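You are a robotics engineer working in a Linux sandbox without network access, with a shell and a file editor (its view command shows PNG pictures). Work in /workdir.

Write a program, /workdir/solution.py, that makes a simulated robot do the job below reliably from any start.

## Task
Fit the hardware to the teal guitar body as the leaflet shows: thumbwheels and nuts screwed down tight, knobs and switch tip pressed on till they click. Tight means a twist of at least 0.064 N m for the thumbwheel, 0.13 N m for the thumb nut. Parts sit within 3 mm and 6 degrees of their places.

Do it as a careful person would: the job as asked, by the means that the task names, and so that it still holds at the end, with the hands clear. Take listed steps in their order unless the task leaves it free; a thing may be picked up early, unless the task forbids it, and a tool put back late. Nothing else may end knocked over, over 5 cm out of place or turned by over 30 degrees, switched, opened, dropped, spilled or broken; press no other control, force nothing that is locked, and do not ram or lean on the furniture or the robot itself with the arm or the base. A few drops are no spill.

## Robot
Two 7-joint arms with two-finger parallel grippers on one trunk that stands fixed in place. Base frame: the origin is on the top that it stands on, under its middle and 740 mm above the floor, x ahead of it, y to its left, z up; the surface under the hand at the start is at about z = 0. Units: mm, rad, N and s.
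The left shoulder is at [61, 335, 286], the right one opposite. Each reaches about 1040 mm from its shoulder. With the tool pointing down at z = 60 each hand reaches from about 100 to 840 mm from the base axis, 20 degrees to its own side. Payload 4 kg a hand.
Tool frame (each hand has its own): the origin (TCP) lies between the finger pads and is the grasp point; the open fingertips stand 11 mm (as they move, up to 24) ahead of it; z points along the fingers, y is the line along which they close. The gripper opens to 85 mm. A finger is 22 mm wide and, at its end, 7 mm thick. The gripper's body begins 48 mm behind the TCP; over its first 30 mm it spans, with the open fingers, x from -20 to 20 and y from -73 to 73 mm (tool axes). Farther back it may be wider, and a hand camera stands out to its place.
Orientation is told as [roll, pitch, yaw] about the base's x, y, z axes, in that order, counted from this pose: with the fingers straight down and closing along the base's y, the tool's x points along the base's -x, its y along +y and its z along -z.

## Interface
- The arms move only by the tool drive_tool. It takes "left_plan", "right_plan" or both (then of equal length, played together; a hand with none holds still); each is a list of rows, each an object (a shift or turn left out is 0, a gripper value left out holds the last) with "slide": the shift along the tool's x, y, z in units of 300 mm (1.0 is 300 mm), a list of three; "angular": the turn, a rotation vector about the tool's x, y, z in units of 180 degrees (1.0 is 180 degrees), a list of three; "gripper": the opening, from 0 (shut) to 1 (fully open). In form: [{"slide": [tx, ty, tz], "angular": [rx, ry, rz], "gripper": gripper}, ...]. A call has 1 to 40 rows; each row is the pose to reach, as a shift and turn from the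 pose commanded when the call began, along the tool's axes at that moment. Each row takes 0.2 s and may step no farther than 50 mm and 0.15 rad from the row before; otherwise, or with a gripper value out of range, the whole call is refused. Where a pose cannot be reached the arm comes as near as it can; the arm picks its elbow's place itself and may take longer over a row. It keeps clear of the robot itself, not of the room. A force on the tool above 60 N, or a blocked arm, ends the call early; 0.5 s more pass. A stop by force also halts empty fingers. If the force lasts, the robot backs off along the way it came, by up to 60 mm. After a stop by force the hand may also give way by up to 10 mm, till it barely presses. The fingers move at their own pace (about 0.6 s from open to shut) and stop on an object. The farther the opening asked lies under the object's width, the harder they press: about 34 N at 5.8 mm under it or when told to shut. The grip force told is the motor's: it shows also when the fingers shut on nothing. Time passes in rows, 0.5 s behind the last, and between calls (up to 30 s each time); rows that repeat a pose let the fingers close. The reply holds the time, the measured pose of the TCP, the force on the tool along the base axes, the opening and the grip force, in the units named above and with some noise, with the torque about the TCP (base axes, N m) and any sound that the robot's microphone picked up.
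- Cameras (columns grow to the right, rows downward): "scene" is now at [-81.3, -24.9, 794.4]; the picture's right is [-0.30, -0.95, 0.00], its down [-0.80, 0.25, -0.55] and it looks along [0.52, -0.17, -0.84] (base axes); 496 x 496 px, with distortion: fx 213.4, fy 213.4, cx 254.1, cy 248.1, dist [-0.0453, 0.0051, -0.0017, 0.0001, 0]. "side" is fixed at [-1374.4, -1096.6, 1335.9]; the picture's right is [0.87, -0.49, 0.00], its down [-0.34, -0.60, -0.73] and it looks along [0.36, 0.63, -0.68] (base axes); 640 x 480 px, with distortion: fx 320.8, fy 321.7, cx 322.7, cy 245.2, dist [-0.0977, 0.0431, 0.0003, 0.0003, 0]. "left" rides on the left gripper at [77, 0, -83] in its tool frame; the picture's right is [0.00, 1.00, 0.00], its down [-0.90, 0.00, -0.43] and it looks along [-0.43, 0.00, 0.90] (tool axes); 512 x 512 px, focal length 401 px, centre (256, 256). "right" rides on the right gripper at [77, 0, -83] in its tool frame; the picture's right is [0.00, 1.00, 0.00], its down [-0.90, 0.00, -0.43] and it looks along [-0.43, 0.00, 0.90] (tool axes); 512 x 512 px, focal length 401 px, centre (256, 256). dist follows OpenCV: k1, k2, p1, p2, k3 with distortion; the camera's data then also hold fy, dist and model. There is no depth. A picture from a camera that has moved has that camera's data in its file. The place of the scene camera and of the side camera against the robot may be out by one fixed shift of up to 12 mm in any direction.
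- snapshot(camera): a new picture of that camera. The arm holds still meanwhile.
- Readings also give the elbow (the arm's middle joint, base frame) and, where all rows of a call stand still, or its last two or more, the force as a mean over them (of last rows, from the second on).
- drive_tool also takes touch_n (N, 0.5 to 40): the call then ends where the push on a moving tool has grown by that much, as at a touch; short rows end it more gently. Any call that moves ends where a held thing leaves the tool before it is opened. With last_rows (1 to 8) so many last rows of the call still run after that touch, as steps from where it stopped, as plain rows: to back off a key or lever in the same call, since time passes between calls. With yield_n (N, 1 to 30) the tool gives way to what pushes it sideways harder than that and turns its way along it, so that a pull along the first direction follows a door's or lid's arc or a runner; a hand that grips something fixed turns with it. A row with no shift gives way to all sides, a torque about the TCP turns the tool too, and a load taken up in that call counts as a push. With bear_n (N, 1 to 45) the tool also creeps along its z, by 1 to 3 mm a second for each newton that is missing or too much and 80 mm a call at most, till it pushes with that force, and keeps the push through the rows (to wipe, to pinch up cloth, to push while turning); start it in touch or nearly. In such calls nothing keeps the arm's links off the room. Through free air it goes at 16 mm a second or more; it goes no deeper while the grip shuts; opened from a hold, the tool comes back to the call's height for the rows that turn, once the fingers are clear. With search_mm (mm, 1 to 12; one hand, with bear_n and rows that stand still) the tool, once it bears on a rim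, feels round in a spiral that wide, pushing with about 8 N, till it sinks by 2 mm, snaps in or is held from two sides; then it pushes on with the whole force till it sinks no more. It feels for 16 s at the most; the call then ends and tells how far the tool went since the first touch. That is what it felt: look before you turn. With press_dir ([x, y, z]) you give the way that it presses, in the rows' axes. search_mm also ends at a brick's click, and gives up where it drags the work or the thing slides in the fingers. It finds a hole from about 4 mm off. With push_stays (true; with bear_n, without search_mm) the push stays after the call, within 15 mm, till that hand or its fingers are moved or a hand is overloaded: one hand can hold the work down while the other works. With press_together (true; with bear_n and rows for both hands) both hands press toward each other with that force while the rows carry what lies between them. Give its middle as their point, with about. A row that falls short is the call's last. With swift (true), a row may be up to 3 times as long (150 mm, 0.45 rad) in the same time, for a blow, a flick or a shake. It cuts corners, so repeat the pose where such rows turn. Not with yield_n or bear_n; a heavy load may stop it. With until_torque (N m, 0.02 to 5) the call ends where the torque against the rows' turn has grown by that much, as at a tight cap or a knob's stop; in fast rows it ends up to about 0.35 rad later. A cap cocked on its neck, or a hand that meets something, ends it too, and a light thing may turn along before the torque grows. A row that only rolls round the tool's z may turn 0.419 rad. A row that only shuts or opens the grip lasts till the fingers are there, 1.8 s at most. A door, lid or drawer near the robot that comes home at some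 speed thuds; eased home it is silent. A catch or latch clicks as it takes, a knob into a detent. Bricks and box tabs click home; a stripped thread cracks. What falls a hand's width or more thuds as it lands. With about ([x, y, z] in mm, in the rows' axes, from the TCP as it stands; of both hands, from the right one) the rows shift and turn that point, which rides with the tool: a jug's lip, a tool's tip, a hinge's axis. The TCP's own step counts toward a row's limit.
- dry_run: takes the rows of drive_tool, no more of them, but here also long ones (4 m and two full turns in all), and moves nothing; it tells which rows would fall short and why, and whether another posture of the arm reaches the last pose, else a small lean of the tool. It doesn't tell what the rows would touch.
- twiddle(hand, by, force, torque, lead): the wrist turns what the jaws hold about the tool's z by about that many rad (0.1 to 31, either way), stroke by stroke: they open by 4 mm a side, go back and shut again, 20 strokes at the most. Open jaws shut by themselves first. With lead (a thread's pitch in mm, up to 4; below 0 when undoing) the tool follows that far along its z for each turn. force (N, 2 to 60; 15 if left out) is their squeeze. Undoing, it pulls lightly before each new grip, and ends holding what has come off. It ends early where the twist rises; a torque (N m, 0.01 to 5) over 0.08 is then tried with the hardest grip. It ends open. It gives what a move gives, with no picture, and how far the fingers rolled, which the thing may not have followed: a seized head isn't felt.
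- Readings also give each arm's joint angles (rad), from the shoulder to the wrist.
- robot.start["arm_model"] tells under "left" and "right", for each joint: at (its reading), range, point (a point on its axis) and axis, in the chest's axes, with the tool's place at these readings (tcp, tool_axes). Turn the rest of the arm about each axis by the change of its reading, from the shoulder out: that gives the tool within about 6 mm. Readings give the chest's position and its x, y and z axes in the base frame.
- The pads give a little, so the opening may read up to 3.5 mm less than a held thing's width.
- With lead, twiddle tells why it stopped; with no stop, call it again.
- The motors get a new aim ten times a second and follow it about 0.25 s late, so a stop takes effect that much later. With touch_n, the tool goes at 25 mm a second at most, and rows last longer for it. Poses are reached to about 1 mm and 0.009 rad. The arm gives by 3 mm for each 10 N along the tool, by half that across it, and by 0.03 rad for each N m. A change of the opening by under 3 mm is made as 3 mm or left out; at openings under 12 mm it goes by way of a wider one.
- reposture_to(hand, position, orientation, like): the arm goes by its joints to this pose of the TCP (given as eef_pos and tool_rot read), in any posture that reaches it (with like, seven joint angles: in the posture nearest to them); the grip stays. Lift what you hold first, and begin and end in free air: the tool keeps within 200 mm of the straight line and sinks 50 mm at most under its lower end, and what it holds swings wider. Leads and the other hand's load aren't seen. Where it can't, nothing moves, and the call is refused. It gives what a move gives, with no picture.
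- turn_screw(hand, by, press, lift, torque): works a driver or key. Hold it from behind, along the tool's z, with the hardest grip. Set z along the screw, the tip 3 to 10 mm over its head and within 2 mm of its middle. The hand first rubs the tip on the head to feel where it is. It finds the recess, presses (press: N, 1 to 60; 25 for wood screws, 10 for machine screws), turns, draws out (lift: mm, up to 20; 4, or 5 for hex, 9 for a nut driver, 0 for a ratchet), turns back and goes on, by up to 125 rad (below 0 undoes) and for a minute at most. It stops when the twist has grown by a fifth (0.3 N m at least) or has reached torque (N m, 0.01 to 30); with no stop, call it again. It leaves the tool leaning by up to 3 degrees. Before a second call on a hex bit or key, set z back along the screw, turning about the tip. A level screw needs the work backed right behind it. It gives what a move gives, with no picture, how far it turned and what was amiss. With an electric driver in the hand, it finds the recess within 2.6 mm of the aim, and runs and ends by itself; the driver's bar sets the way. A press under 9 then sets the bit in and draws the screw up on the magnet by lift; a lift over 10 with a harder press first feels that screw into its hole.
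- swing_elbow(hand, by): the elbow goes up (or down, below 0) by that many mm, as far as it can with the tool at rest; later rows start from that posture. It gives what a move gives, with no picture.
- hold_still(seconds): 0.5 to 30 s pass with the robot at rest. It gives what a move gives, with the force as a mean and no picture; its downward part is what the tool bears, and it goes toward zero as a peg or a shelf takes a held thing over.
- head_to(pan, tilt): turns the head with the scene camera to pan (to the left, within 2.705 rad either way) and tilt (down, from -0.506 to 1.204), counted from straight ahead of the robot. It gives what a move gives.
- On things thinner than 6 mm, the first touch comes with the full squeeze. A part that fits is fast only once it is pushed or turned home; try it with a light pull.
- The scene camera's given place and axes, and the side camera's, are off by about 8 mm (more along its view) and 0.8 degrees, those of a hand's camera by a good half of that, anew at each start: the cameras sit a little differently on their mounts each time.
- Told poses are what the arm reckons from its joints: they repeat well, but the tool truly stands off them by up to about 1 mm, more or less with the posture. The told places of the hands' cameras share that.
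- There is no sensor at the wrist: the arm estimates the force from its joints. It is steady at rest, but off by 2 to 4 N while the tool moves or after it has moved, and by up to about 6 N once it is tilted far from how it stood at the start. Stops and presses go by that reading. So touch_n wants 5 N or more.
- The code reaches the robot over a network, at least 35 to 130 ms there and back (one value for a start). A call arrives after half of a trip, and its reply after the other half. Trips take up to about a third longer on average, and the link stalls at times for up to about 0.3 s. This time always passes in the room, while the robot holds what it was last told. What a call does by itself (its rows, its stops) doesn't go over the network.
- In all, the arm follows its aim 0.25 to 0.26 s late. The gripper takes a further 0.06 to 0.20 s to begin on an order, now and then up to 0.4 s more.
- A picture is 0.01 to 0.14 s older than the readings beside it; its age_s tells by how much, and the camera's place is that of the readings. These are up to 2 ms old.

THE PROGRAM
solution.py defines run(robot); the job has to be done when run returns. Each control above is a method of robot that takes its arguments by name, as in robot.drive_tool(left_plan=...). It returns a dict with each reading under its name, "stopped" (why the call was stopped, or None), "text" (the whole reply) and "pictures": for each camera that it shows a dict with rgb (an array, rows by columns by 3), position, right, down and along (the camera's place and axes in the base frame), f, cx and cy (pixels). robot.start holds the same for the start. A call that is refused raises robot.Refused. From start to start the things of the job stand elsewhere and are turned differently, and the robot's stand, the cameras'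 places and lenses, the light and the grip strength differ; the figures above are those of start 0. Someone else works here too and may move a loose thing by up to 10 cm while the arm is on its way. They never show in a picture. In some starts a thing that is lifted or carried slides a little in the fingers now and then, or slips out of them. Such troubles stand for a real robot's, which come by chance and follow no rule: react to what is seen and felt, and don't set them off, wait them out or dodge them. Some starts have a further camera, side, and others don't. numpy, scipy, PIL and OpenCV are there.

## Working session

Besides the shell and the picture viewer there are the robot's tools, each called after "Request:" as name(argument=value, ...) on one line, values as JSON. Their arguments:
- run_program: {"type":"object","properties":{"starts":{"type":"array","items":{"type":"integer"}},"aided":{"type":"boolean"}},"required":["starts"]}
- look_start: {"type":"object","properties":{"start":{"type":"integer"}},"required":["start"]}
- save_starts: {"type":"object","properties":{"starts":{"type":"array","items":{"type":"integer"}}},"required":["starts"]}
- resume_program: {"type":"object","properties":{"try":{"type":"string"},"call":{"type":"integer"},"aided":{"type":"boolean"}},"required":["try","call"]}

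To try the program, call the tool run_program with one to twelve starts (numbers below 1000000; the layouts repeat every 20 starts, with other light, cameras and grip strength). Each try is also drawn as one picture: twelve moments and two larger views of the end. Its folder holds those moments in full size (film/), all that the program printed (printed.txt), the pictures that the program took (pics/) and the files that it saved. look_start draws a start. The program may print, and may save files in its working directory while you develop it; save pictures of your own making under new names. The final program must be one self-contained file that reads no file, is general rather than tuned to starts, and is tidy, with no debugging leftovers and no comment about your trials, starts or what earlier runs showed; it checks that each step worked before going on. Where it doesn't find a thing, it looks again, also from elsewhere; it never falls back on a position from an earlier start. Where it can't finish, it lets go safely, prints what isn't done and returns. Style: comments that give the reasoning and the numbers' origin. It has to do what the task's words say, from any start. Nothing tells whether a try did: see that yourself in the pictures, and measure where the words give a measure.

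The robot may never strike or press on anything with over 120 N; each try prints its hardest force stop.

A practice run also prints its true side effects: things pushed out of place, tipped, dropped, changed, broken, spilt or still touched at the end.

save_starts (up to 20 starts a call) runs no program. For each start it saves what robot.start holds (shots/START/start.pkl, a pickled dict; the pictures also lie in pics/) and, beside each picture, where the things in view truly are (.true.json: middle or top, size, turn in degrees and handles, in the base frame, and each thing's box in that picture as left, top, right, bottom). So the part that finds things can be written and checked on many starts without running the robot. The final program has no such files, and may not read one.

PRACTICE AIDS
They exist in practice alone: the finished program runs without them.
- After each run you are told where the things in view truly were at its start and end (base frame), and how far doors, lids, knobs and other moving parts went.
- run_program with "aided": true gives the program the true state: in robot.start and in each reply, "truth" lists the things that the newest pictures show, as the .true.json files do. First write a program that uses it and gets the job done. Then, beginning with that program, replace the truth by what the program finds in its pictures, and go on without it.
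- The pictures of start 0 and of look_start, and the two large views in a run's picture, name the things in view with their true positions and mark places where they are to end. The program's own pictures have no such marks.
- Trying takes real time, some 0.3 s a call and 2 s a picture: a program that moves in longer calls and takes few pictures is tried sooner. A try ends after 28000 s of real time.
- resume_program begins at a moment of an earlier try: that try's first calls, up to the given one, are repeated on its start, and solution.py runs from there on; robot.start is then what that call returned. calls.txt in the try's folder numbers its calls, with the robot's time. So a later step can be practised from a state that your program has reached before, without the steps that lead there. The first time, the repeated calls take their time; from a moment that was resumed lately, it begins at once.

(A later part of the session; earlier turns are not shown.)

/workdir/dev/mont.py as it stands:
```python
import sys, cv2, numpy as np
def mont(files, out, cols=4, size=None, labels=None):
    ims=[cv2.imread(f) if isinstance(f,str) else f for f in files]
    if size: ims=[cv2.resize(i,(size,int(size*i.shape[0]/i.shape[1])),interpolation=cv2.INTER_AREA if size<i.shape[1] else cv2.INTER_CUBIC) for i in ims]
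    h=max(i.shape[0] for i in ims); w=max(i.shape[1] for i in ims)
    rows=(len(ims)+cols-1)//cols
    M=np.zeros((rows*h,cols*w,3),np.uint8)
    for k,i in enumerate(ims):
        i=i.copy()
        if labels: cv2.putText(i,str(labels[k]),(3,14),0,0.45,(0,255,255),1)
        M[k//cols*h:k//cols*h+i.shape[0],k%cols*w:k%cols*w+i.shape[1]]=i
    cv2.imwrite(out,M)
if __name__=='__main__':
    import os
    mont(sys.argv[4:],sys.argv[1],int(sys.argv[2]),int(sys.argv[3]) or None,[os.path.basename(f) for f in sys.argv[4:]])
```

```bash
cd /workdir; cat src/j_*.py
```

```text
# ---------------------------------------------------------------- getting about over the bench

HIGH = 305.0    # with the TCP this high the fingers pass over everything on the bench
# Places on the table to look at, in the body's frame: parts lie up to 520 mm along and 310 mm across from it.
SURVEY = [(-520, -90), (-520, 90), (-370, 230), (-370, 0), (-370, -230), (-170, -230), (-170, 0), (-170, 230),
          (40, -230), (260, -230), (260, 0), (260, 230), (440, 230), (440, 0), (440, -230)]
# Views for calibrating a camera: the wrist's roll, the lean, the distance, and the place on the body.
# Different rolls tell the camera's shift from the body's, different leans its tilt from its shift.
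CALIBRATION = [(-1.9, 0, 200, 60, 25), (-1.3, 0.5, 230, 90, -25), (-0.6, -0.2, 180, 40, 0), (0, 0.5, 190, 30, 30),
               (0, 0.1, 160, 70, -30), (0.6, -0.2, 240, 60, 0), (1.3, 0.5, 200, 40, -25), (1.9, 0, 190, 80, 25)]

Choice = collections.namedtuple('Choice', 'cost pose')
Move = collections.namedtuple('Move', 'cost arm part width pick target')
NO_CHOICE = Choice(math.inf, None)


def aimed(spot, heading, lean, distance=None):
    """The tool pose from which the hand's camera looks at spot; with no distance, from HIGH."""
    axes = tool_axes(heading, lean)
    along, offset = axes @ HAND_CAMERA.R[:, 2], axes @ HAND_CAMERA.p
    return Pose(spot - (distance or (spot[2] - offset[2] - HIGH) / along[2]) * along - offset, axes)


class Bench:
    """What is known of the bench, and how the arms get about over it."""

    def __init__(self, robot):
        self.robot = robot
        self.arms = [Arm(robot, 'left'), Arm(robot, 'right')]
        self.body = None
        self.room = None
        self.parts = []
        self.plank = []         # the rest on which the pickguard and the switch ring are kept
        self.overviews = []
        self.phantoms = []      # what looked like a part from afar but not from near, once for each time
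        self.failures = []      # tool poses that did not work out

    # ---- obstacles

    def things(self, but=None):
        """All that has a known shape, as prisms."""
        loads = [arm.load for arm in self.arms]
        shapes = [(OUTLINE, 0, 0)] + FITTINGS
        return ([Prism(self.body.apply(lifted(polygon, 0)), self.body.p[2] + top, 0.7) for polygon, _, top in shapes]
                + self.plank + [part.prism() for part in self.parts if part is not but and part not in loads])

    def obstacles(self, but=None):
        everywhere = box(4000, 4000)
        if self.room is not None:
            return ROBOT_FEET + MAST + self.things(but) + [self.room, Prism(everywhere, 0), Prism(self.room.mat, MAT_TOP, 8)]
        # Before the survey all is taken as filled up to the leaflet's height, and the wall as close behind it.
        wall = [] if self.body is None else [Prism(box(2000, 4000, self.body.p[0] + 1350), 2000)]
        return ROBOT_FEET + MAST + wall + [Prism(everywhere, 270)]

    def other(self, arm):
        return self.arms[arm is self.arms[0]]

    def idle_arm(self, arm):
        """The other arm as it will stand while this one works."""
        other = self.other(arm)
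        return other.rods(other.parking(), other.elbow_for(other.parking())[1])

    @staticmethod
    def clearance(arm, poses, hand, obstacles, margin=0.0):
        centres, radii = arm.balls(poses, hand)
        return np.min([obstacle.gaps(centres, radii + margin).min(1) for obstacle in obstacles], 0)

    # ---- travel

    def go(self, arm, goal, but=None):
        """Take the arm to goal by a free way, with the other arm parked."""
        if not self.other(arm).parked:
            self.park(self.other(arm))
        self.travel(arm, goal, but)

    def park(self, arm):
        for azimuth in (1.2, 1.0, 1.4):
            with contextlib.suppress(Trouble):
                self.travel(arm, arm.parking(azimuth))
                arm.parked = True
                return

    def travel(self, arm, goal, but=None):
        arm.raise_elbow()
        hand, other = arm.hand(), self.other(arm)
        obstacles = self.obstacles(but) + other.rods(other.pose, other.read('elbow'))
        # Up and down it may be as tight as at the ends; across, 7 mm are kept from everything if that can be.
        tight = min(0, self.clearance(arm, [arm.aim, goal], hand, obstacles).min()) - 0.5
        for margin in (7, 1):
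            refusals = 0
            for up, across, down in arm.routes(goal):
                in_place = across[0].gap(across[-1]) < (2, 0.02)
                if (refusals < 12 and (in_place or self.clearance(arm, across, hand, obstacles, margin).min() > 0)
                        and self.clearance(arm, up + down, hand, obstacles).min() > tight):
                    rows = paced(up) + paced(across) + paced(down)
                    if arm.can_follow(rows):
                        arm.parked = False
                        stopped = arm.drive(rows)
                        if stopped:
                            raise Trouble(f'the {arm.name} arm was stopped on its way: {stopped}')
                        return
                    refusals += 1
        self.failures.append(goal)
        log('   no way', arm.name, goal.p)  # DEV
        raise Trouble(f'the {arm.name} arm has no free way to {goal.p.round()}')

    # ---- looking round

    def look_from(self, arm, choices):
        """A picture from the best of these poses that the arm gets to, in a list; none if there is no such pose."""
        choices = [Choice(cost + arm.strain(pose), pose) for cost, pose in choices if arm.strain(pose) < math.inf]
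        if choices:
            gaps = self.clearance(arm, [pose for _, pose in choices], arm.hand(), self.obstacles() + self.idle_arm(arm), 9)
            ranked = sorted((cost + max(0, 1 - gap / AMPLE), k) for k, ((cost, _), gap) in enumerate(zip(choices, gaps)) if gap > 0)
            for _, k in ranked[:3]:
                with contextlib.suppress(Trouble):
                    self.go(arm, choices[k].pose)
                    return [arm.look()]
        log('   no view')  # DEV
        return []

    def overview(self, arm, spot):
        """Look at a place from high up, as straight down as the arm allows."""
        if arm.load is None and arm.width < FULL_OPEN - 3 and arm.aim.p[2] > 150:
            arm.grip(FULL_OPEN)
        roll = arm.polar(arm.aim)[5]
        poses = [(lean, aimed(spot, heading, lean)) for heading in np.arange(16) * math.pi / 8
                 for lean in (-0.3, -0.15, 0, 0.2, 0.45, 0.65, 0.85)]
        return self.look_from(arm, [Choice(2 * abs(lean - CAMERA_TILT) + 0.2 * abs(arm.polar(pose)[5] - roll), pose)
                                    for lean, pose in poses])

    def nearer_arm(self, spot):
        return min(self.arms, key=lambda arm: np.linalg.norm(spot - arm.shoulder))

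    def survey_spots(self):
        return [self.body.apply([u, v, -BODY_TOP]) for u, v in SURVEY]

    def find_body(self):
        """Find the body with the head's camera; failing that, with the arms out of the way and the head turned."""
        grid, yaws = Grid((0, -800), (800, 800), 5), np.radians(np.arange(-180, 180, 4))
        score, body = spot_body(View(self.robot.start['pictures']['scene']), grid, yaws)
        for pan in (0, -0.6, 0.6):
            if score > 0.6:
                break
            for arm in self.arms:
                self.park(arm)
            self.robot.head_to(pan=pan, tilt=1.0)
            picture = self.robot.snapshot(camera='scene')['pictures']['scene']
            score, body = max((score, body), spot_body(View(picture), grid, yaws), key=lambda match: match[0])
        if score < 0.4:
            raise Trouble('the teal body is not in view')
        self.body = body

    def refind_body(self, arm):
        """Look at the whole body from above, in case it has been moved. Returns the pictures."""
        views = self.overview(arm, self.body.p)
        for view in views:
            score, body = respot_body(view, self.body, 130)
            log('body from above', score, body.p, body.yaw)  # DEV
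            if score > 0.45:
                self.set_body(body)
        return views

    def set_body(self, body):
        self.body = body
        for part in self.parts:
            if part.seat is not None:
                part.pose = body @ part.seat

    def calibrate(self, arm):
        for _ in range(3):
            views = []
            for roll, best_lean, distance, u, v in CALIBRATION:
                poses = [(lean, aimed(self.body.apply([u, v, 0]), heading, lean, distance))
                         for heading in np.arange(24) * math.pi / 12 for lean in (-0.2, 0, 0.25, 0.5)]
                views += self.look_from(arm, [Choice(2 * abs(arm.polar(pose)[5] - roll) + 2 * abs(lean - best_lean), pose)
                                              for lean, pose in poses])
            if len(views) > 3:
                mount, body, share = calibrate(views, self.body)
                log('calibrated', arm.name, mount[:3], np.degrees(mount[3:]), body.p, np.degrees(body.yaw), share, len(views))  # DEV
                if share > 0.75:
                    arm.mount = mount
                    self.set_body(body)
                    return
            self.refind_body(arm)
        raise Trouble(f'the {arm.name} camera does not show the recesses of the body where they should be')

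    def survey(self):
        """Map the bench from high up, calibrate both hand cameras on the body, and find the parts."""
        self.find_body()
        seen = {}
        for arm in self.arms:
            seen[arm] = self.refind_body(arm)
            spots = [spot for spot in self.survey_spots() if self.nearer_arm(spot) is arm]
            for spot in spots[::-arm.side]:
                seen[arm] += self.overview(arm, spot)
            arm.grey = mat_colour(seen[arm], self.body)
            for view in seen[arm]:
                view.grey = arm.grey
            self.overviews += seen[arm]
        self.map_room()
        for arm in self.arms[::-1]:
            self.calibrate(arm)
            for view in seen[arm]:
                view.remount(arm.mount)
        self.take_stock(self.overviews, LEAFLET_ORDER)
        self.map_room()
        log_state(self)  # DEV

    def map_room(self):
        self.room = Room(self.overviews, self.body, [part.prism() for part in self.parts] + self.plank)

    def look_round(self, part):
        """Room that no camera has looked through counts as filled, so more pictures may open a way to a part."""
        for by in ((0, 0, 0), (50, 0, 0), (0, 50, 0), (-50, 0, 0), (0, -50, 0)):
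            self.overviews += self.overview(self.nearer_arm(part.middle), part.middle + by)
        self.map_room()

    def take_stock(self, views, kinds, fallen=False):
        """Add the missing parts of these kinds that the pictures show. A fallen one may also be on the body."""
        postures = [(kind.standing, 1 + kind.rest) for kind in kinds] + [(TIP.lying, 1)] * (TIP in kinds)
        if fallen:
            postures += [(posture, floor) for kind in kinds for posture in (kind.standing, kind.lying)
                         for floor in (1, self.body.p[2]) if posture and (posture, floor) not in postures]
        found = []
        for score, part in search(views, postures, self.room):
            # Parts are on the table, which begins under the robot, and hardly on or in other things.
            if -30 < part.middle[0] < self.room.wall and self.doubts(part) < 2:
                crowded = min(thing.gaps(part.middle[None], 0.0)[0] for thing in ROBOT_FEET + [self.room]) < 0
                found.append((score * (0.7 if crowded and fallen else 1), part))
        found.sort(key=lambda item: -item[0])
        for part in select(found, self.parts):
            self.ground(part)
            self.parts.append(part)
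            log('found', part.kind.name, part.middle, round(part.frame.yaw, 2), 'lies' * int(part.lies), [round(s, 2) for s, p in found if p is part])  # DEV
        kept = [part.pose.apply(lifted(box(100, 24) if part.kind is GUARD else circle(24), 0))
                for part in self.parts if part.kind.rest and 8 < part.pose.p[2] < 20]
        if kept and any(kind.rest for kind in kinds):
            self.plank = [Prism(hull(np.vstack(kept)), self.room.floor(kept[0].mean(0)) + GUARD.rest, 0.5)]

    def doubts(self, part):
        """How often this part has been looked for in vain at its place."""
        return sum(other.kind is part.kind and np.linalg.norm(other.middle - part.middle) < 10 for other in self.phantoms)

    def ground(self, part):
        """Planning goes by the floors' true heights, so the few mm that pictures are off are taken out."""
        floor, foot = self.room.floor(part.middle), part.frame.p[2]
        for level in (floor, floor + part.kind.rest):
            if abs(level - foot) < 4:
                part.pose = part.pose.shifted(UP * (level - foot))
                break

    def seek(self, kind, near=None):
        """Look for a missing part round the place where it last was, and then all over the bench."""
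        count, views = len(self.parts), []
        rounds = [] if near is None else [[near], [near + by for by in ((90, 0, 0), (0, 110, 0), (-90, 0, 0), (0, -110, 0))]]
        spots = sorted(self.survey_spots() + [self.body.p], key=lambda spot: self.nearer_arm(spot).parked)
        for places in rounds + [spots[k:k + 4] for k in range(0, len(spots), 4)]:
            for spot in places:
                views += self.overview(self.nearer_arm(spot), spot * [1, 1, 0])
            self.take_stock(views[-6:], [kind], True)
            if len(self.parts) > count:
                return
        self.phantoms.clear()
        raise Trouble(f'no {kind.name} is to be seen on the bench')

    # ---- choosing grips

    def easiest(self, arm, poses, hand, obstacles):
        """Of these tool poses, the one that is best reached straight from above."""
        strains = [max(arm.strain(pose), arm.strain(pose.shifted(50 * UP))) for pose in poses]
        choices = [Choice(strain, pose) for strain, pose in zip(strains, poses) if strain < math.inf]
        if not choices:
            return NO_CHOICE
        columns = [pose.shifted(rise * UP) for _, pose in choices for rise in (0, 15, 40, 75)]
        gaps = self.clearance(arm, columns, hand, obstacles + self.idle_arm(arm)).reshape(-1, 4).min(1)
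        rated = [Choice(strain + 2 * max(0, 1 - gap / AMPLE) ** 2 + self.bad_luck(pose), pose)
                 for (strain, pose), gap in zip(choices, gaps) if gap > 0]
        return min(rated, key=lambda choice: choice.cost, default=NO_CHOICE)

    def handiest(self, poses, hand, obstacles):
        """The arm that gets best to one of these poses, and that pose. Changing arms takes time."""
        choices = {arm: self.easiest(arm, poses, hand, obstacles) for arm in self.arms}
        arm = min(choices, key=lambda arm: choices[arm].cost + 0.3 * arm.parked)
        if choices[arm].pose is None:
            raise Trouble(f'neither hand gets to {poses[0].p.round()}')
        return arm, choices[arm].pose

    def bad_luck(self, pose):
        """What has failed once is tried in another way if there is one."""
        return sum(1.5 for failure in self.failures
                   if np.linalg.norm((failure.p - pose.p)[:2]) < 15 and failure.gap(pose)[1] < 0.35)

    def placing(self, arm, kind, held, width, target, obstacles):
        """The tool pose at which to let go. It may be a little high where the fingers have no room."""
        # A part that is to lie may be rolled as well, as long as the fingers stay level.
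        turns = [alike for alike in kind.alike() if abs((target @ alike @ held.inverse()).R[2, 1]) < 0.15]
        # On the body a part has to be 2.5 mm into its guide before it is let go.
        guided = kind.entry - self.body.local(target.p)[2] - 2.5
        best = NO_CHOICE
        for drop in (0, 2.2, 4, 5.6):
            if drop <= guided and 0.15 * drop < best.cost:
                poses = [target.shifted(drop * UP) @ alike @ held.inverse() for alike in turns]
                cost, pose = self.easiest(arm, poses, hand_balls(width, SPARE), obstacles)
                best = min(best, Choice(cost + 0.15 * drop, pose), key=lambda choice: choice.cost)
        return best

    def moves(self, part, targets):
        """For each of the targets that the part can be taken to in one grip, the easiest way to do so."""
        obstacles, options = self.obstacles(part), grips(part)
        turns = [Pose()] if part.lies else part.kind.alike()

        @functools.cache
        def picking(k, arm):
            poses = [part.frame @ alike @ options[k].tool for alike in turns]
            return self.easiest(arm, poses, hand_balls(options[k].width, SPARE), obstacles)

        for target in targets:
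            best = Move(math.inf, None, part, 0, None, target)
            for (k, grip), arm in itertools.product(enumerate(options), self.arms):
                cost = grip.cost + 0.3 * arm.parked
                if cost < best.cost and cost + picking(k, arm).cost < best.cost:
                    pick = picking(k, arm)
                    cost += pick.cost + self.placing(arm, part.kind, gripped(pick.pose, part), grip.width, target, obstacles).cost
                    if cost < best.cost:
                        best = Move(cost, arm, part, grip.width, pick.pose, target)
            if best.arm:
                yield best

    def free_spots(self, part, near):
        """Level, roomy places on the table for this part, the handiest first and 60 mm apart."""
        room, radius = self.room, part.kind.radius
        points = room.grid.at(0)[::2, ::2][room.flat[::2, ::2] > radius + 8]
        gaps = np.min([thing.gaps(points, radius + 20) for thing in self.things(part) + ROBOT_FEET + [room]], 0)
        spots = []
        for k in np.argsort(np.linalg.norm((points - near)[:, :2], axis=1) - 6 * np.minimum(gaps, 30)):
            if gaps[k] > 0 and len(spots) < 30 and all(np.linalg.norm(points[k] - spot) > 60 for spot in spots):
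                spots.append(points[k] + UP * room.floor(points[k]))
        return spots

    def next_move(self, part, seat):
        """Straight to its seat if one grip does it; else to a place on the table from which one does."""
        kind, target = part.kind, self.body @ seat
        if not part.lies and not part.inverted:
            for move in self.moves(part, [target]):
                return move
        spots = self.free_spots(part, part.middle if part.lies or part.inverted else (part.middle + target.p) / 2)
        if not part.inverted:
            yaws = np.arange(0, kind.period or 0.1, math.pi / 4)
            for move in self.moves(part, [upright(spot, yaw) for spot in spots for yaw in yaws]):
                if any(self.moves(Part(kind, move.target), [target])):
                    return move
        if part.lies or part.inverted:
            # It cannot be stood up in one grip, so it is first laid down with its hole where a hand can lean towards.
            own = part.frame.inverse() @ part.pose if part.lies else kind.lying.offset
            frames = [upright(spot, yaw) for spot in spots for yaw in np.arange(8) * math.pi / 4]
            for move in self.moves(part, [frame @ own for frame in frames]):
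                laid = Part(kind, move.target)
                if any(onward.cost < 2 for onward in self.moves(laid, [laid.frame])):
                    return move
        return None
```

```bash
cd /workdir; cat src/k_*.py
```

```text
# ---------------------------------------------------------------- measuring from near

HOVER = 22.0    # how far over a thing the hand stops to look


class Inspector(Bench):
    """Measures parts and seats with the camera of the hand that is going to work on them."""

    def hover_over(self, part, pose):
        """pose raised till the fingertips are HOVER above the part."""
        return pose.shifted(UP * (part.prism().top + HOVER - pose.apply([0, 0, tip_reach(0)])[2]))

    def check_hold(self, arm):
        if arm.load is not None and arm.width < arm.holding - 3:
            raise Trouble(f'the {arm.load.kind.name} has left the fingers')

    def look_twice(self, arm, hover, points, but=None):
        """Two pictures of these points for depth, the second from hover.

        The tool's axes stay as they will be for the work, so that errors of arm and camera cancel."""
        heading = turn_z(math.atan2(hover.R[1, 0], hover.R[0, 0]))
        # Set back by 55 mm the camera is nearly over the thing.
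        poses = [hover.shifted(heading @ shift) for shift in (
            (-55, 0, 5), (-55, 0, 40), (-30, 45, 25), (-30, -45, 25), (0, 45, 40), (0, -45, 40), (45, 0, 40), (0, 0, 70))]
        views = self.look_from(arm, [Choice(k / 2 + 5 * (1 - share), pose) for k, (pose, share)
                                     in enumerate(zip(poses, arm.would_show(poses, points))) if share > 0.4])
        self.check_hold(arm)
        self.go(arm, hover, but)
        views.append(arm.look())
        self.check_hold(arm)
        return views

    def missing(self, part):
        self.parts.remove(part)
        self.phantoms.append(part)
        print(f'The {part.kind.name} is not at {part.middle[:2].round()}; looking for it.')
        self.seek(part.kind, part.middle)

    def refit_loose(self, arm, part, pose):
        """Measure a loose part from over this tool pose. Returns the last picture, or None if it is not there."""
        kind, before, doubts = part.kind, part.pose, self.doubts(part)
        views = self.look_twice(arm, self.hover_over(part, pose), before.apply(kind.corners), part)
        match = part.measure(views, kind.edges, 6, span(1.5, 1.5)).mean()
        paint = max(paint_fits(view, kind.lying if part.lies else kind.standing, part.frame) for view in views)
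        log('loose', kind.name, 'at', part.middle, 'off', part.pose.p - before.p, round(wrap(part.pose.yaw - before.yaw), 3), 'match', match, 'paint', round(paint, 2))  # DEV
        log_fit(views, kind, part.pose)  # DEV
        # Good fits match by 0.65 and more. What has been found here a second time is believed more readily.
        if match < (0.35 if doubts else 0.5) or paint < 0.3 * (match < 0.7 or not doubts):
            part.pose = before
            self.missing(part)
            return None
        if kind in PRESSED_ON and not part.lies:
            if all(part.shows_hole(view, 0 if part.inverted else kind.height) for view in views) != part.inverted:
                part.swap_ends()
        return views[-1]

    def tell_ends(self, part):
        """Look at one end of a lying part to see whether that is the one with the hole."""
        kind, obstacles = part.kind, self.obstacles(part)
        poses = [self.hover_over(part, part.frame @ Pose(R=tool_axes(heading + skew, lean)) @ Pose(-UP * 24))
                 for heading in (0, math.pi) for skew in (0, -0.3, 0.3) for lean in (-0.25, 0)]
        arm, pose = self.handiest(poses, hand_balls(2 * kind.radius, 30), obstacles)
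        arm.grip(2 * kind.radius + 30)
        view = self.refit_loose(arm, part, pose)
        if view is not None:
            facing_top = part.pose.local(view.camera.p)[2] > 0
            if part.shows_hole(view, kind.height * facing_top) == facing_top:
                part.swap_ends()
            part.ends_known = True
            self.ground(part)

    def refit_held(self, arm, view):
        """Measure how the part sits in the fingers: it may have slid or turned between the pads."""
        kind, tool = arm.load.kind, view.tool
        pads = tool @ Pose(UP * (tip_reach(arm.width) - 4))
        own = pads.inverse() @ tool @ arm.held
        normal = unit(np.cross(tool.R[:, 1], pads.p - view.camera.p))
        axes = np.column_stack([normal, tool.R[:, 1], np.cross(normal, tool.R[:, 1])])
        # One picture does not tell how far away the part is, so that is left out of the fit.
        skew = 0.01 * bool(kind.period)
        fits = []
        for pitch, play in (((0,), 0.002), (span(0.44, 0.04), 0.03)):
            spread = [1, 0.6, 0.02, skew, play, skew]
            pose, _ = locate([view], kind.edges.moved(own), pads, spread, axes, x=span(8), pitch=pitch)
            # The grip is known to 0.35 mm. What the part is off by more, it has slid downwards.
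            off = (pose.p - pads.p) @ normal
            way = 0.35 ** 2 * normal + max(0, 4 * off ** 2 - 0.35 ** 2) * normal[2] * UP
            pose = pose.shifted(off * (way / (way @ normal) - normal))
            fits.append(locate([view], kind.edges.moved(own), pose, spread, axes))
        log('held', kind.name, *[x for pose, match in fits for x in (pads.local(pose.p), Rotation.from_matrix(pads.R.T @ pose.R).as_rotvec(degrees=True), match, '|')])  # DEV
        (straight_on, plain_match), (turned, match) = fits
        arm.held = tool.inverse() @ (turned if match[0] > plain_match[0] + 0.1 else straight_on) @ own
        log_fit([view], kind, tool @ arm.held)  # DEV

    def landmarks(self, views):
        """The edges of the body and of the fitted parts that these pictures can show."""
        fitted = [part for part in self.parts if part.seat is not None]
        shapes = [(None, LANDMARKS.moved(self.body))] + [(part, part.kind.proud.moved(part.pose)) for part in fitted]
        kept = []
        for owner, edges in shapes:
            rays = np.array([unit(view.camera.p - edges.points) for view in views])
            points = edges.points + rays * np.array([0, 3, 7, 12, 18, 26])[:, None, None, None]
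            shown = np.any([view.shows(view.project(edges.points)) for view in views], 0)
            for part in fitted:
                if part is not owner:
                    shown &= part.prism().gaps(points, 0.01).min((0, 1)) > 0
            kept.append(edges[shown])
        return join(kept)

    def refit_body(self, views, seat, kind, poses, least=0.45):
        """Measure the body's pose at a seat, past a part of this kind with these poses in the pictures.

        Returns whether it is about where it was."""
        views = [copy.copy(view) for view in views]
        for view, pose in zip(views, poses):
            view.usable = view.usable.copy()
            for corners in kind.blocks:
                view.hide(pose.apply(corners), 4)
        at = self.body @ seat
        edges = self.landmarks(views).moved(at.inverse())
        found, match = locate(views, edges, at, [1, 1, 1, 0, 0, 0.01], x=span(4), y=span(4), z=span(1), yaw=span(0.01, 0.01))
        log('body', 'off', found.p - at.p, round(np.degrees(wrap(found.yaw - at.yaw)), 2), 'match', match, 'points', len(edges.points))  # DEV
        if match.max() >= least:
            self.set_body(found @ seat.inverse())
        return match.max() >= least

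    def regain_body(self, arm):
        """Find the body from above, and then its fittings. Returns whether it has been moved."""
        before, views = self.body, self.refind_body(arm)
        views += self.look_from(arm, [Choice(abs(lean - 0.3), aimed(self.body.p, heading, lean, 260))
                                      for heading in np.arange(12) * math.pi / 6 for lean in (0, 0.3, 0.6)])
        if views:
            edges = self.landmarks(views).moved(self.body.inverse())
            found, match = locate(views, edges, self.body, [1, 1, 1, 0, 0, 0.01],
                                  x=span(9, 1.5), y=span(9, 1.5), yaw=span(0.06, 0.012))
            log('regained', found.p - before.p, np.degrees(found.yaw - before.yaw), match)  # DEV
            self.set_body(found)
        distance, angle = before.gap(self.body)
        return distance > 3 or angle > 0.02

    def examine(self, arm, hover, part, seat):
        """Measure where a part is on its seat, and count it as fitted if all is right."""
        kind = part.kind
        views = self.look_twice(arm, hover, part.pose.apply(kind.corners), part)
        if not self.refit_body(views, seat, kind, [part.pose] * 2) and self.regain_body(arm):
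            raise Trouble('the body has been moved')
        part.pose = home = min((self.body @ seat @ alike for alike in kind.alike()), key=lambda pose: pose.gap(part.pose)[1])
        match = part.measure(views, kind.proud, 2, np.arange(-2, kind.entry - seat.p[2] + 2))
        off, angle = home.local(part.pose.p), home.gap(part.pose)[1]
        log('seat', kind.name, 'off', off, 'angle', round(np.degrees(angle), 1), 'match', match)  # DEV
        log_fit(views, kind, part.pose)  # DEV
        if match.mean() < 0.4:
            self.missing(part)
        # Two thirds of the 3 mm and 6 degrees allowed leave room for the measurement's own error.
        elif np.linalg.norm(off * [1, 1, 1 if off[2] > 0 else 0.5]) < 2 and angle < 0.07:
            if part.fast or kind not in (*THREADS, *PRESSED_ON):
                part.home, part.seat = seat, self.body.inverse() @ part.pose


# ---------------------------------------------------------------- the work

def corner_first(entry, held):
    """Tool poses that hook a pickup into its cavity, from the pose at which it is level with the rim.

    It has 0.6 mm of play a side, and caught on the rim it turns in the fingers and wedges. Tilted, one
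    corner enters with 2 mm to spare; laid against the cavity's corner it then levels out inside."""
    level = entry @ held
    # The corner that is away from the hand, so that the tilt stands the hand up.
    x, y, _ = np.where(entry.R[:, 2] @ level.R > 0, 1, -1)
    corner = Pose((19 * x, 35 * y, 0))
    return [level @ corner @ Pose((out * x, out * y, z), turn(tilt * np.array([-0.065 * y, 0.11 * x, 0])))
            @ corner.inverse() @ held.inverse()
            for tilt, out, z in ((1, -1.5, 3), (1, -1.5, -2.5), (1, 1.3, -2.5), (0.5, 1.3, -2.5), (0, 1.3, -2.5), (0, 0, -4))]


class Fitter(Inspector):
    """Picks, places, screws and presses, and looks whether each has worked."""

    # ---- taking and putting down

    def take(self, move):
        """Returns whether the hand now holds the part."""
        arm, part = move.arm, move.part
        planned, inverted = part.frame, part.inverted
        arm.grip(move.width + SPARE)
        if self.refit_loose(arm, part, move.pick) is None:
            return False
        pick = part.frame @ planned.inverse() @ move.pick
        if pick.gap(move.pick)[0] > 4 or part.inverted != inverted:
            self.ground(part)
            return False
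        self.failures.append(pick)
        if not arm.can_follow(straight(arm.aim, pick)):
            raise Trouble(f'the {arm.name} arm does not get down to the {part.kind.name}')
        above = self.hover_over(part, pick).p[2] - HOVER - pick.p[2]
        arm.approach(pick, (above + 11, above + 3))
        short = arm.feel(pick, step=3)
        log('down', round(short, 2), arm.pose.p - pick.p, 'lift', arm.lift)  # DEV
        if short > 2:
            raise Trouble(f'the fingers met something {short:.0f} mm above the grip on the {part.kind.name}')
        arm.grip(0)
        arm.settle()
        log('shut', round(arm.width, 1), 'of', move.width, 'moved', arm.pose.p - pick.p, 'lift', arm.lift)  # DEV
        # The pads give, so the opening reads up to 3.5 mm less than the width.
        if not -4.5 < arm.width - move.width < 2:
            raise Trouble(f'the fingers shut to {arm.width:.0f} mm on a {part.kind.name} of {move.width:.0f} mm')
        self.failures.pop()
        # The pads bring the part to their middle; the other two ways it stays as the hand met it.
        arm.load, arm.holding = part, arm.width
        arm.held = gripped(pick, part).shifted(arm.pose.local(pick.p) * [1, 0, 1])
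        arm.slide(arm.aim.shifted(UP * 36))
        return True

    def let_go(self, arm):
        """Open the fingers and go straight up, clear of the part."""
        part, arm.load = arm.load, None
        part.pose = arm.pose @ arm.held
        arm.grip(arm.holding + 1.5 + SPARE)
        arm.slide(self.hover_over(part, arm.aim))

    def put_down(self, arm, target):
        """Stand or lay what the hand holds on the table."""
        part = arm.load
        _, pose = self.placing(arm, part.kind, arm.held, arm.holding + 1.5, target, self.obstacles())
        if pose is None:
            raise Trouble(f'there is no room to put the {part.kind.name} down')
        release = pose @ arm.held
        self.go(arm, pose.shifted(UP * 40))
        view = arm.look()
        self.check_hold(arm)
        self.refit_held(arm, view)
        pose = release @ arm.held.inverse()
        arm.approach(pose, (18, 6))
        unloaded = arm.lift
        short = arm.feel(pose.shifted(-UP * 1.2))
        log('put down', round(short, 2), arm.lift - unloaded)  # DEV
        arm.ease(unloaded)
        self.let_go(arm)
        part.pose = Pose(part.pose.p, release.R).shifted(UP * (self.room.floor(part.middle) - part.frame.p[2]))

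    def set_aside(self, arm):
        """Put what the hand holds down wherever there is room, the way up that it is."""
        now = arm.pose @ arm.held
        part = Part(arm.load.kind, now)
        own = upright((0, 0, 0)) if not part.lies and not part.inverted else part.frame.inverse() @ now
        for spot, yaw in itertools.product(self.free_spots(arm.load, arm.pose.p)[:6], (0, 1.5, -1.5)):
            if arm.load is not None:
                self.check_hold(arm)
                with contextlib.suppress(Trouble):
                    self.put_down(arm, upright(spot, part.frame.yaw + yaw) @ own)

    # ---- fitting

    def line_up(self, arm, seat):
        """Bring the held part over its seat and measure both. Returns the tool pose at which to let go."""
        kind, least = arm.load.kind, 0.45
        for _ in range(4):
            _, pose = self.placing(arm, kind, arm.held, arm.holding + 1.5, self.body @ seat, self.obstacles())
            if pose is None:
                raise Trouble(f'the {kind.name} cannot be brought to its seat in this grip')
            release = self.body.inverse() @ pose @ arm.held
            hover = pose.shifted(UP * (max(kind.entry, 8) + HOVER - release.p[2]))
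            views = self.look_twice(arm, hover, (self.body @ seat).apply(kind.corners))
            self.refit_held(arm, views[-1])
            if not self.refit_body(views, seat, kind, [view.tool @ arm.held for view in views], least):
                # If it is where it was after all, the pictures are merely poor.
                least = 0.45 if self.regain_body(arm) else 0.2
                continue
            goal = self.body @ release @ arm.held.inverse()
            distance, angle = goal.gap(pose)
            if distance < 5 and angle < 0.08:
                return goal
        raise Trouble(f'the {kind.name} and its seat are not seen clearly enough')

    def insert(self, arm, seat):
        """Lower the held part onto its seat, press it on if it is of that kind, and let go."""
        part, kind = arm.load, arm.load.kind
        goal = self.line_up(arm, seat)

        def depth(pose):
            return kind.entry - self.body.local((pose @ arm.held).p)[2]

        entry, full = goal.shifted(UP * depth(goal)), kind.entry - seat.p[2]
        # A threaded part stops where its thread begins, and one that is pressed on 2 mm before its click.
        wanted = min(depth(goal), full - THREADS.get(kind, 2 * (kind in PRESSED_ON))) - 1.2
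        arm.approach(entry, (16, 11, 7, 3.5))
        unloaded, arm.heard_click = arm.lift, False
        log('above', arm.pose.p - entry.p, np.degrees(arm.pose.gap(goal)[1]), 'depth wanted', wanted)  # DEV
        lead_in = corner_first(entry, arm.held) if kind in PICKUPS else []
        arm.feel(*lead_in, goal.shifted(-UP * 1.2 * (depth(goal) > full - 1)))
        log('lowered', arm.pose.p - entry.p, np.degrees(arm.pose.gap(goal)[1]), 'depth', depth(arm.pose), 'force', arm.read('contact_force'), 'lift', arm.lift - unloaded)  # DEV
        if depth(arm.pose) < wanted:
            arm.slide(Pose(arm.aim.p, goal.R))
            arm.push(10, search_mm=6 if self.bad_luck(goal) else 4)
            log('searched', arm.pose.p - entry.p, 'depth', depth(arm.pose), 'force', arm.read('contact_force'))  # DEV
        if depth(arm.pose) < min(wanted, 6):
            self.failures.append(goal)
            arm.ease(unloaded)
            arm.slide(arm.aim.shifted(UP * HOVER))
            raise Trouble(f'the {kind.name} does not go onto its seat')
        # The pads hold about 27 N along the fingers; off its shaft, so much would turn the part over.
        for force in (19, 26):
            if kind in PRESSED_ON and not arm.heard_click and (force < 20 or depth(arm.pose) > wanted):
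                arm.push(force)
                log('pressed', force, 'depth', depth(arm.pose), arm.heard_click)  # DEV
        part.fast = kind in PRESSED_ON and arm.heard_click
        arm.ease(unloaded)
        log('eased', 'depth', depth(arm.pose), 'lift', arm.lift - unloaded)  # DEV
        self.let_go(arm)
        self.examine(arm, arm.aim, part, seat)

    def started(self, kind, seat):
        """The part that is on this seat's post or shaft and only needs screwing or pressing home, if any."""
        for part in self.parts:
            if part.kind is kind and part.seat is None and kind in (*THREADS, *PRESSED_ON):
                x, y, z = self.body.local(part.pose.p) - seat.p
                if math.hypot(x, y) < 2.2 and -4 < z < kind.entry - seat.p[2] - 1 and part.pose.R[2, 2] > 0.99:
                    return part
        return None

    def come_over(self, part, seat, hold):
        """Bring a hand upright over a started part and look again. Returns the arm and its pose for this hold."""
        tool = tool_for(hold, 0, -PAD_HALF)
        poses = [part.frame @ alike @ tool for alike in part.kind.alike()]
        arm, pose = self.handiest(poses, hand_balls(hold.width, SPARE), self.obstacles(part))
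        arm.grip(2 * part.kind.radius + SPARE)
        self.examine(arm, self.hover_over(part, pose), part, seat)
        return arm, Pose([*self.body.apply(seat.p)[:2], part.pose.p[2] + tool.p[2]], pose.R)

    def tighten(self, part, seat):
        kind = part.kind
        arm, pose = self.come_over(part, seat, holds(kind)[0])
        if self.started(kind, seat) is not part:
            return
        way = max(0, self.body.local(part.pose.p)[2] - seat.p[2])
        arm.approach(pose, (kind.height + 14, kind.height + 7, kind.height + 2))
        if arm.feel(pose, step=3) > 2:
            raise Trouble(f'the fingers do not get round the {kind.name}')
        turns, stopped = 0.0, None
        for _ in range(14):
            # One turn a call. The arm does not follow steps as fine as the thread, so it is set down in between.
            before, stopped = stopped, arm.call('twiddle', hand=arm.name, by=2 * math.pi, lead=PITCH, force=25,
                                                torque=TORQUES[kind])
            rolled = float(re.search(r'fingers rolled: *(-?[\d.]+)', arm.reply['text']).group(1))
            turns += rolled / (2 * math.pi)
            arm.settle()
            log('twiddled', rolled, stopped, 'off', arm.pose.p - pose.p, 'way', way, 'width', arm.width, 'F', arm.read('contact_force'))  # DEV
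            # A single stop may be a mere snag; tight is what stops again without turning on.
            if before and stopped and rolled < 0.3:
                part.fast = 'torque' in stopped
                break
            axes = turn_z(arm.pose.yaw - pose.yaw) @ pose.R
            arm.slide(Pose(pose.p - UP * min(turns * PITCH, way), axes))
        arm.grip(2 * kind.radius + SPARE)
        arm.slide(self.hover_over(part, arm.aim))
        self.examine(arm, self.hover_over(part, pose), part, seat)

    def press_home(self, part, seat):
        """Press with the shut fingertips on a part that has not clicked in the grip."""
        arm, pose = self.come_over(part, seat, Hold(0, 0, 0, 0, 0, part.kind.height))
        if self.started(part.kind, seat) is not part:
            return
        arm.grip(0)
        arm.approach(pose, (12, 4))
        unloaded, arm.heard_click = arm.lift, False
        arm.feel(pose.shifted(-UP * 6))
        arm.push(36)
        log('pressed home', arm.pose.p - pose.p, arm.heard_click)  # DEV
        arm.ease(unloaded)
        arm.slide(self.hover_over(part, arm.aim))
        # Having borne more than any of these fits needs, it is judged by its height alone.
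        part.fast = True
        arm.grip(2 * part.kind.radius + SPARE)
        self.examine(arm, arm.aim, part, seat)

    # ---- the job

    def step_towards(self, kind, seat):
        """Do the next thing that brings a part of this kind nearer to being fitted."""
        for arm in self.arms:
            if arm.load is not None:
                return self.insert(arm, seat)
        part = self.started(kind, seat)
        if part is not None:
            return (self.tighten if kind in THREADS else self.press_home)(part, seat)
        loose = [part for part in self.parts if part.kind is kind and part.seat is None]
        if not loose:
            return self.seek(kind)
        for part in loose:
            if part.lies and kind in PRESSED_ON and not part.ends_known:
                return self.tell_ends(part)
        moves = [move for move in (self.next_move(part, seat) for part in loose) if move]
        if not moves:
            # Either more pictures open a way, or it is no such part and is looked for anew.
            self.look_round(loose[0])
            if self.next_move(loose[0], seat) is None:
                self.missing(loose[0])
            raise Trouble(f'no hand had room to take a {kind.name}')
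        target = self.body @ seat
        move = min(moves, key=lambda move: move.cost + 3 * (move.target.gap(target)[0] > 1))
        log('move', kind.name, move.arm.name, 'cost', round(move.cost, 2), 'w', move.width, 'lean', round(math.asin(move.pick.R[2, 0]), 2), 'from', move.part.middle, 'to', move.target.p)  # DEV
        if not self.take(move):
            return None
        if move.target.gap(target)[0] < 1:
            return self.insert(move.arm, seat)
        return self.put_down(move.arm, move.target)

    def recover(self, arm, regrip):
        """After trouble: look for what has fallen, and get an empty hand up out of whatever it is in."""
        arm.settle()
        part = arm.load
        if part is not None and arm.width < arm.holding - 3:
            arm.load, part.pose = None, arm.pose @ arm.held
            self.parts.remove(part)
            arm.slide(arm.aim.shifted(UP * 30 * (arm.aim.p[2] < 130)))
            self.seek(part.kind, part.middle)
        elif part is not None and regrip:
            self.set_aside(arm)
        elif part is None and not arm.parked and arm.aim.p[2] < 130:
            arm.grip(arm.width + SPARE)
            arm.slide(arm.aim.shifted(UP * 40))

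    def fit(self, kind, seat):
        troubles = 0
        for _ in range(24):
            if any(part.home is seat for part in self.parts):
                return
            log_step(self, kind, seat)  # DEV
            try:
                self.step_towards(kind, seat)
            except Trouble as trouble:
                log('TROUBLE', trouble)  # DEV
                troubles += 1
                if troubles > 7:
                    raise
                print(f'Trying again: {trouble}.')
                for arm in self.arms:
                    with contextlib.suppress(Trouble):
                        self.recover(arm, troubles % 2 == 0)
        raise Trouble(f'the {kind.name} does not end up fitted')

    def finish(self):
        """Put down whatever is still held, take the hands away and tell what is not done."""
        for arm in self.arms:
            with contextlib.suppress(Trouble):
                if arm.load is not None:
                    self.set_aside(arm)
            if not arm.parked:
                self.park(arm)
        undone = [kind.name for kind in LEAFLET_ORDER for seat in kind.seats
                  if not any(part.home is seat for part in self.parts)]
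        print('Not done: ' + ', '.join(undone) + '.' if undone else 'All parts are fitted.')


def run(robot):
    fitter = Fitter(robot)
    try:
        fitter.survey()
        for kind in LEAFLET_ORDER:
            for seat in kind.seats:
                fitter.fit(kind, seat)
    except Trouble as trouble:
        print(f'Stopped: {trouble}.')
    finally:
        fitter.finish()
```

```bash
cd /workdir; cat dev/tail.py; cat dev/rv.py; cat dev/ds.py; cat dev/ed.py
```

```text
import pickle, time, traceback
np.set_printoptions(suppress=True, linewidth=220, precision=2)
cv2.setNumThreads(1)
_LOG = []; _T = [0.0]; _N = [0]; _VIEWS = []; _FITS = []
def log(*a):
    if not _LOG: _LOG.append(open('log.txt', 'w'))
    print(f'{_T[0]:6.0f} #{_N[0]}', *[round(float(x), 2) if isinstance(x, (float, np.floating)) else x for x in a], file=_LOG[0], flush=True)
def log_call(arm, control, args):
    r = arm.reply; _T[0] = r['time']
    extra = [l for l in r['text'].split('\n') if l and not re.match(r'(time|left_|right_|chest|head pan|(left|right) joints allow)', l)]
    if r['stopped'] or extra: log('      ', control, {k: v for k, v in args.items() if not k.endswith('plan')}, '->', r['stopped'], '|', ' / '.join(extra)[:260])
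def log_view(arm, view):
    _N[0] += 1
    _VIEWS.append(dict(n=_N[0], arm=arm.name, jpg=cv2.imencode('.png', view.rgb.astype(np.uint8))[1] if False else None, told=(view.told.p, view.told.R), focal=view.focal, centre=view.centre, mount=arm.mount, grey=arm.grey, tool=(view.tool.p, view.tool.R), w=arm.width, t=_T[0],
        load=arm.load and arm.load.kind.name, held=arm.load and (arm.held.p, arm.held.R)))
    view.n = _N[0]
    with open('views.pkl', 'ab') as f: pickle.dump(_VIEWS[-1], f)
def log_fit(views, edges, pose):
    with open('fits.pkl', 'ab') as f: pickle.dump(([v.n for v in views], pose.p, pose.R, edges.name), f)
def log_state(b):
    pickle.dump(dict(body=(b.body.p, b.body.R), parts=[(p.kind.name, p.pose.p, p.pose.R) for p in b.parts], heights=b.room.heights, mat=b.room.mat, mounts=[a.mount for a in b.arms], greys=[a.grey for a in b.arms]), open('state.pkl', 'wb'))
def log_step(b, kind, seat):
    log('---', kind.name, seat.p)
    P = lambda p: p and (p.p, p.R)
    part = lambda p: dict(kind=p.kind.name, pose=P(p.pose), ends_known=p.ends_known, fast=p.fast, seat=P(p.seat), home=p.home and p.kind.seats.index(p.home))
    with open('steps.pkl', 'ab') as f: pickle.dump(dict(n=_N[0], t=_T[0], kind=kind.name, seat=kind.seats.index(seat), body=P(b.body), parts=[part(p) for p in b.parts], phantoms=[part(p) for p in b.phantoms],
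        failures=[P(p) for p in b.failures], plank=[(p.polygon, p.top) for p in b.plank], overviews=[v.n for v in b.overviews],
        arms=[dict(reply={k: v for k, v in a.reply.items() if k != 'pictures'}, aim=P(a.aim), parked=a.parked, load=a.load and b.parts.index(a.load), held=P(a.held), holding=a.holding) for a in b.arms]), f)
def run(robot):
    fitter = Fitter(robot)
    try:
        fitter.survey()
        gave = 0
        for kind in globals().get('only', lambda f: LEAFLET_ORDER)(fitter):
            for seat in kind.seats:
                try:
                    if gave < 3: fitter.fit(kind, seat)
                except Exception as trouble:
                    gave += 1
                    print('gave up', trouble); log('GAVE UP', traceback.format_exc()); fitter.finish()
    except Exception as trouble: print('Stopped', trouble); log('STOP', traceback.format_exc())
    try: fitter.finish()
    except Exception: log(traceback.format_exc()); print(traceback.format_exc()[-400:])
    log('END cpu', time.process_time())
"""Views of a run: R=load('012_start9'); R[n] is a View."""
from ds import *
import json,os
from mont import mont
def stream(f):
    out=[]
    if not os.path.exists(f): return out
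    with open(f,'rb') as h:
        while True:
            try: out.append(pickle.load(h))
            except EOFError: return out
class Run:
    def __init__(s,name):
        s.d=glob.glob('/workdir/runs/'+name+'*')[0] if not os.path.isdir('/workdir/runs/'+name) else '/workdir/runs/'+name
        s.meta={m['n']:m for m in stream(s.d+'/views.pkl')}
        s.fits=stream(s.d+'/fits.pkl')
        s.state=pickle.load(open(s.d+'/state.pkl','rb')) if os.path.exists(s.d+'/state.pkl') else None
        s.files=[(f,json.load(open(f[:-3]+'json'))) for f in sorted(glob.glob(s.d+'/pics/*.png'),key=lambda f:int(os.path.basename(f).split('_')[0])) if ('left' in f or 'right' in f) and not os.path.basename(f).startswith('000_')]
    def file(s,n):
        m=s.meta[n]
        if n<=len(s.files) and np.linalg.norm(np.array(s.files[n-1][1]['position'])-m['told'][0])<0.3: return s.files[n-1][0]
        c=[(np.linalg.norm(np.array(j['position'])-m['told'][0])+0.001*abs(k+1-n),f) for k,(f,j) in enumerate(s.files)]
        d,f=min(c); assert d<1,('no picture',n); return f
    def __getitem__(s,n):
        m=s.meta[n]; p,R=m['told']
        v=View(dict(rgb=cv2.imread(s.file(n))[...,::-1],position=p,right=R[:,0],down=R[:,1],along=R[:,2],f=m['focal'][0],fy=m['focal'][1],cx=m['centre'][0],cy=m['centre'][1]))
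        k=int(m['arm']=='right')
        v.remount(m['mount'] if np.any(m['mount']) or not s.state else s.state['mounts'][k]); v.grey=m['grey'] if m['grey'] is not None or not s.state else s.state['greys'][k]
        v.tool=Pose(*m['tool']); v.n=n; v.meta=m
        for c in hand_corners(m['w']): v.hide(v.tool.apply(c))
        return v
KINDS={k.name:k for k in LEAFLET_ORDER}
def crop(v,at,half=60,zoom=4,edges=(),gamma=1.0):
    c=v.project(np.array(at,float)); x0,y0=int(c[0])-half,int(c[1])-half
    im=(255*(v.rgb[...,::-1]/255)**gamma).astype(np.uint8)
    M=np.array([[zoom,0,-x0*zoom+(zoom-1)/2],[0,zoom,-y0*zoom+(zoom-1)/2]],float)
    im=cv2.warpAffine(im,M,(2*half*zoom,)*2,flags=cv2.INTER_CUBIC)
    for e,col in zip(edges,[(0,0,255),(0,255,0),(255,0,255)]):
        for p in v.project(e.points[e.seen_from(v.camera.p)]):
            q=M@[p[0],p[1],1]; cv2.circle(im,(int(round(q[0])),int(round(q[1]))),1,col,-1)
    cv2.putText(im,'#%d'%v.n,(3,14),0,0.5,(0,255,255),1)
    return im

class Fake:
    """Enough of a robot for planning."""
    class Refused(Exception): pass
    start={f'{n}_{k}':v for n in('left','right') for k,v in (('eef_pos',[0,0,0]),('tool_rot',[0,0,0]),('gripper_width',85))}
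    start['pictures']={n:dict(rgb=np.zeros((512,512,3)),position=[0,0,0],right=[1,0,0],down=[0,1,0],along=[0,0,1],f=401,cx=256,cy=256) for n in ('left','right')}
def set_pose(arm,pose,w=None):
    r=arm.reply=dict(arm.reply); n=arm.name
    r[n+'_eef_pos']=pose.p; r[n+'_tool_rot']=Rotation.from_matrix(pose.R@np.diag([-1.,1,-1])).as_euler('xyz')
    r[n+'_joint angles']=arm.joints_for(pose); r[n+'_elbow']=arm.elbow_for(pose)[1]; arm.aim=pose
    if w is not None: r[n+'_gripper_width']=w
def offline(b):
    for a in b.arms:
        a.can_follow=lambda rows:True; a.raise_elbow=lambda:None; a.settle=lambda:None
        def drive(rows,opening=None,a=a,**o): set_pose(a,rows[-1],opening); a.last=rows
        a.drive=drive
    return b
def from_survey(R):
    b=Fitter(Fake); s=R.state; b.body=Pose(*s['body']); b.parts=[Part(KINDS[k],Pose(p,Rm)) for k,p,Rm in s['parts']]
    b.overviews=[R[n] for n in R.meta if R.meta[n]['grey'] is None]
    for a,m,g in zip(b.arms,s['mounts'],s['greys']): a.mount=m; a.grey=g; set_pose(a,a.parking()); a.parked=True
    b.map_room(); return offline(b)

def from_step(R,n):
    """The state at the last step that began at or before picture n."""
    s=[s for s in stream(R.d+'/steps.pkl') if s['n']<=n][-1]; b=from_survey(R); P=lambda x:x and Pose(*x)
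    def part(d):
        p=Part(KINDS[d['kind']],P(d['pose'])); p.ends_known=d['ends_known']; p.fast=d['fast']; p.seat=P(d['seat']); p.home=None if d['home'] is None else p.kind.seats[d['home']]; return p
    extra=len(s['overviews'])>len(b.overviews)
    b.body=P(s['body']); b.parts=[part(d) for d in s['parts']]; b.phantoms=[part(d) for d in s['phantoms']]; b.failures=[P(x) for x in s['failures']]; b.plank=[Prism(p,t,.5) for p,t in s['plank']]
    if extra: b.overviews=[R[k] for k in s['overviews']]; b.map_room()
    for a,d in zip(b.arms,s['arms']):
        a.reply=d['reply']; a.aim=P(d['aim']); a.parked=d['parked']; a.load=None if d['load'] is None else b.parts[d['load']]; a.held=P(d['held']); a.holding=d['holding']
    b.kind=KINDS[s['kind']]; b.seat=b.kind.seats[s['seat']]
    return b
import pickle,glob,sys,time,numpy as np
sys.path.insert(0,'/workdir/dev')
exec(''.join(open(f).read() for f in sorted(glob.glob('/workdir/src/*.py'))))
cv2.setNumThreads(1)
np.set_printoptions(suppress=True,linewidth=200,precision=2)
def dataset(L):
    f=f'/workdir/runs/011_start{L}/data.pkl' if L in (8,10) or L>=12 else f'/workdir/runs/010_start{L}/data.pkl'
    return pickle.load(open(f,'rb'))
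TRUTH=pickle.load(open('/workdir/dev/truth.pkl','rb'))
NAME={'guitar bridge':'bridge','tailpiece spacer':'spacer'}
C=pickle.load(open('/workdir/dev/cal.pkl','rb'))
def mkview(x,m,w=85):
    v=View(x['pic']).remount(m)
    for c in hand_corners(w): v.hide(Pose(x['p'],x['R']).apply(c))
    return v
def views(L):
    d=dataset(L); out=[]
    for a in ('left','right'):
        if (L,a) in C:
            m,p,y=C[L,a]
            V=[mkview(x,m) for x in d['data'] if x['tag']=='survey' and x['arm']==a]
            g=mat_colour(V,upright(p,y))
            for v in V: v.grey=g
            out+=V
    return out
def log(*a): print(*a)
def log_call(*a): pass
log_view=log_fit=log_state=log_step=log_call
def sub(f,a,b,n=1):
    s=open(f).read(); assert s.count(a)>=1,(f,a); assert n!=1 or s.count(a)==1,(f,a,s.count(a)); open(f,'w').write(s.replace(a,b))
def between(f,a,b,new):
    s=open(f).read(); i=s.index(a); j=s.index(b,i) if b else len(s); open(f,'w').write(s[:i]+new+s[j:])
```

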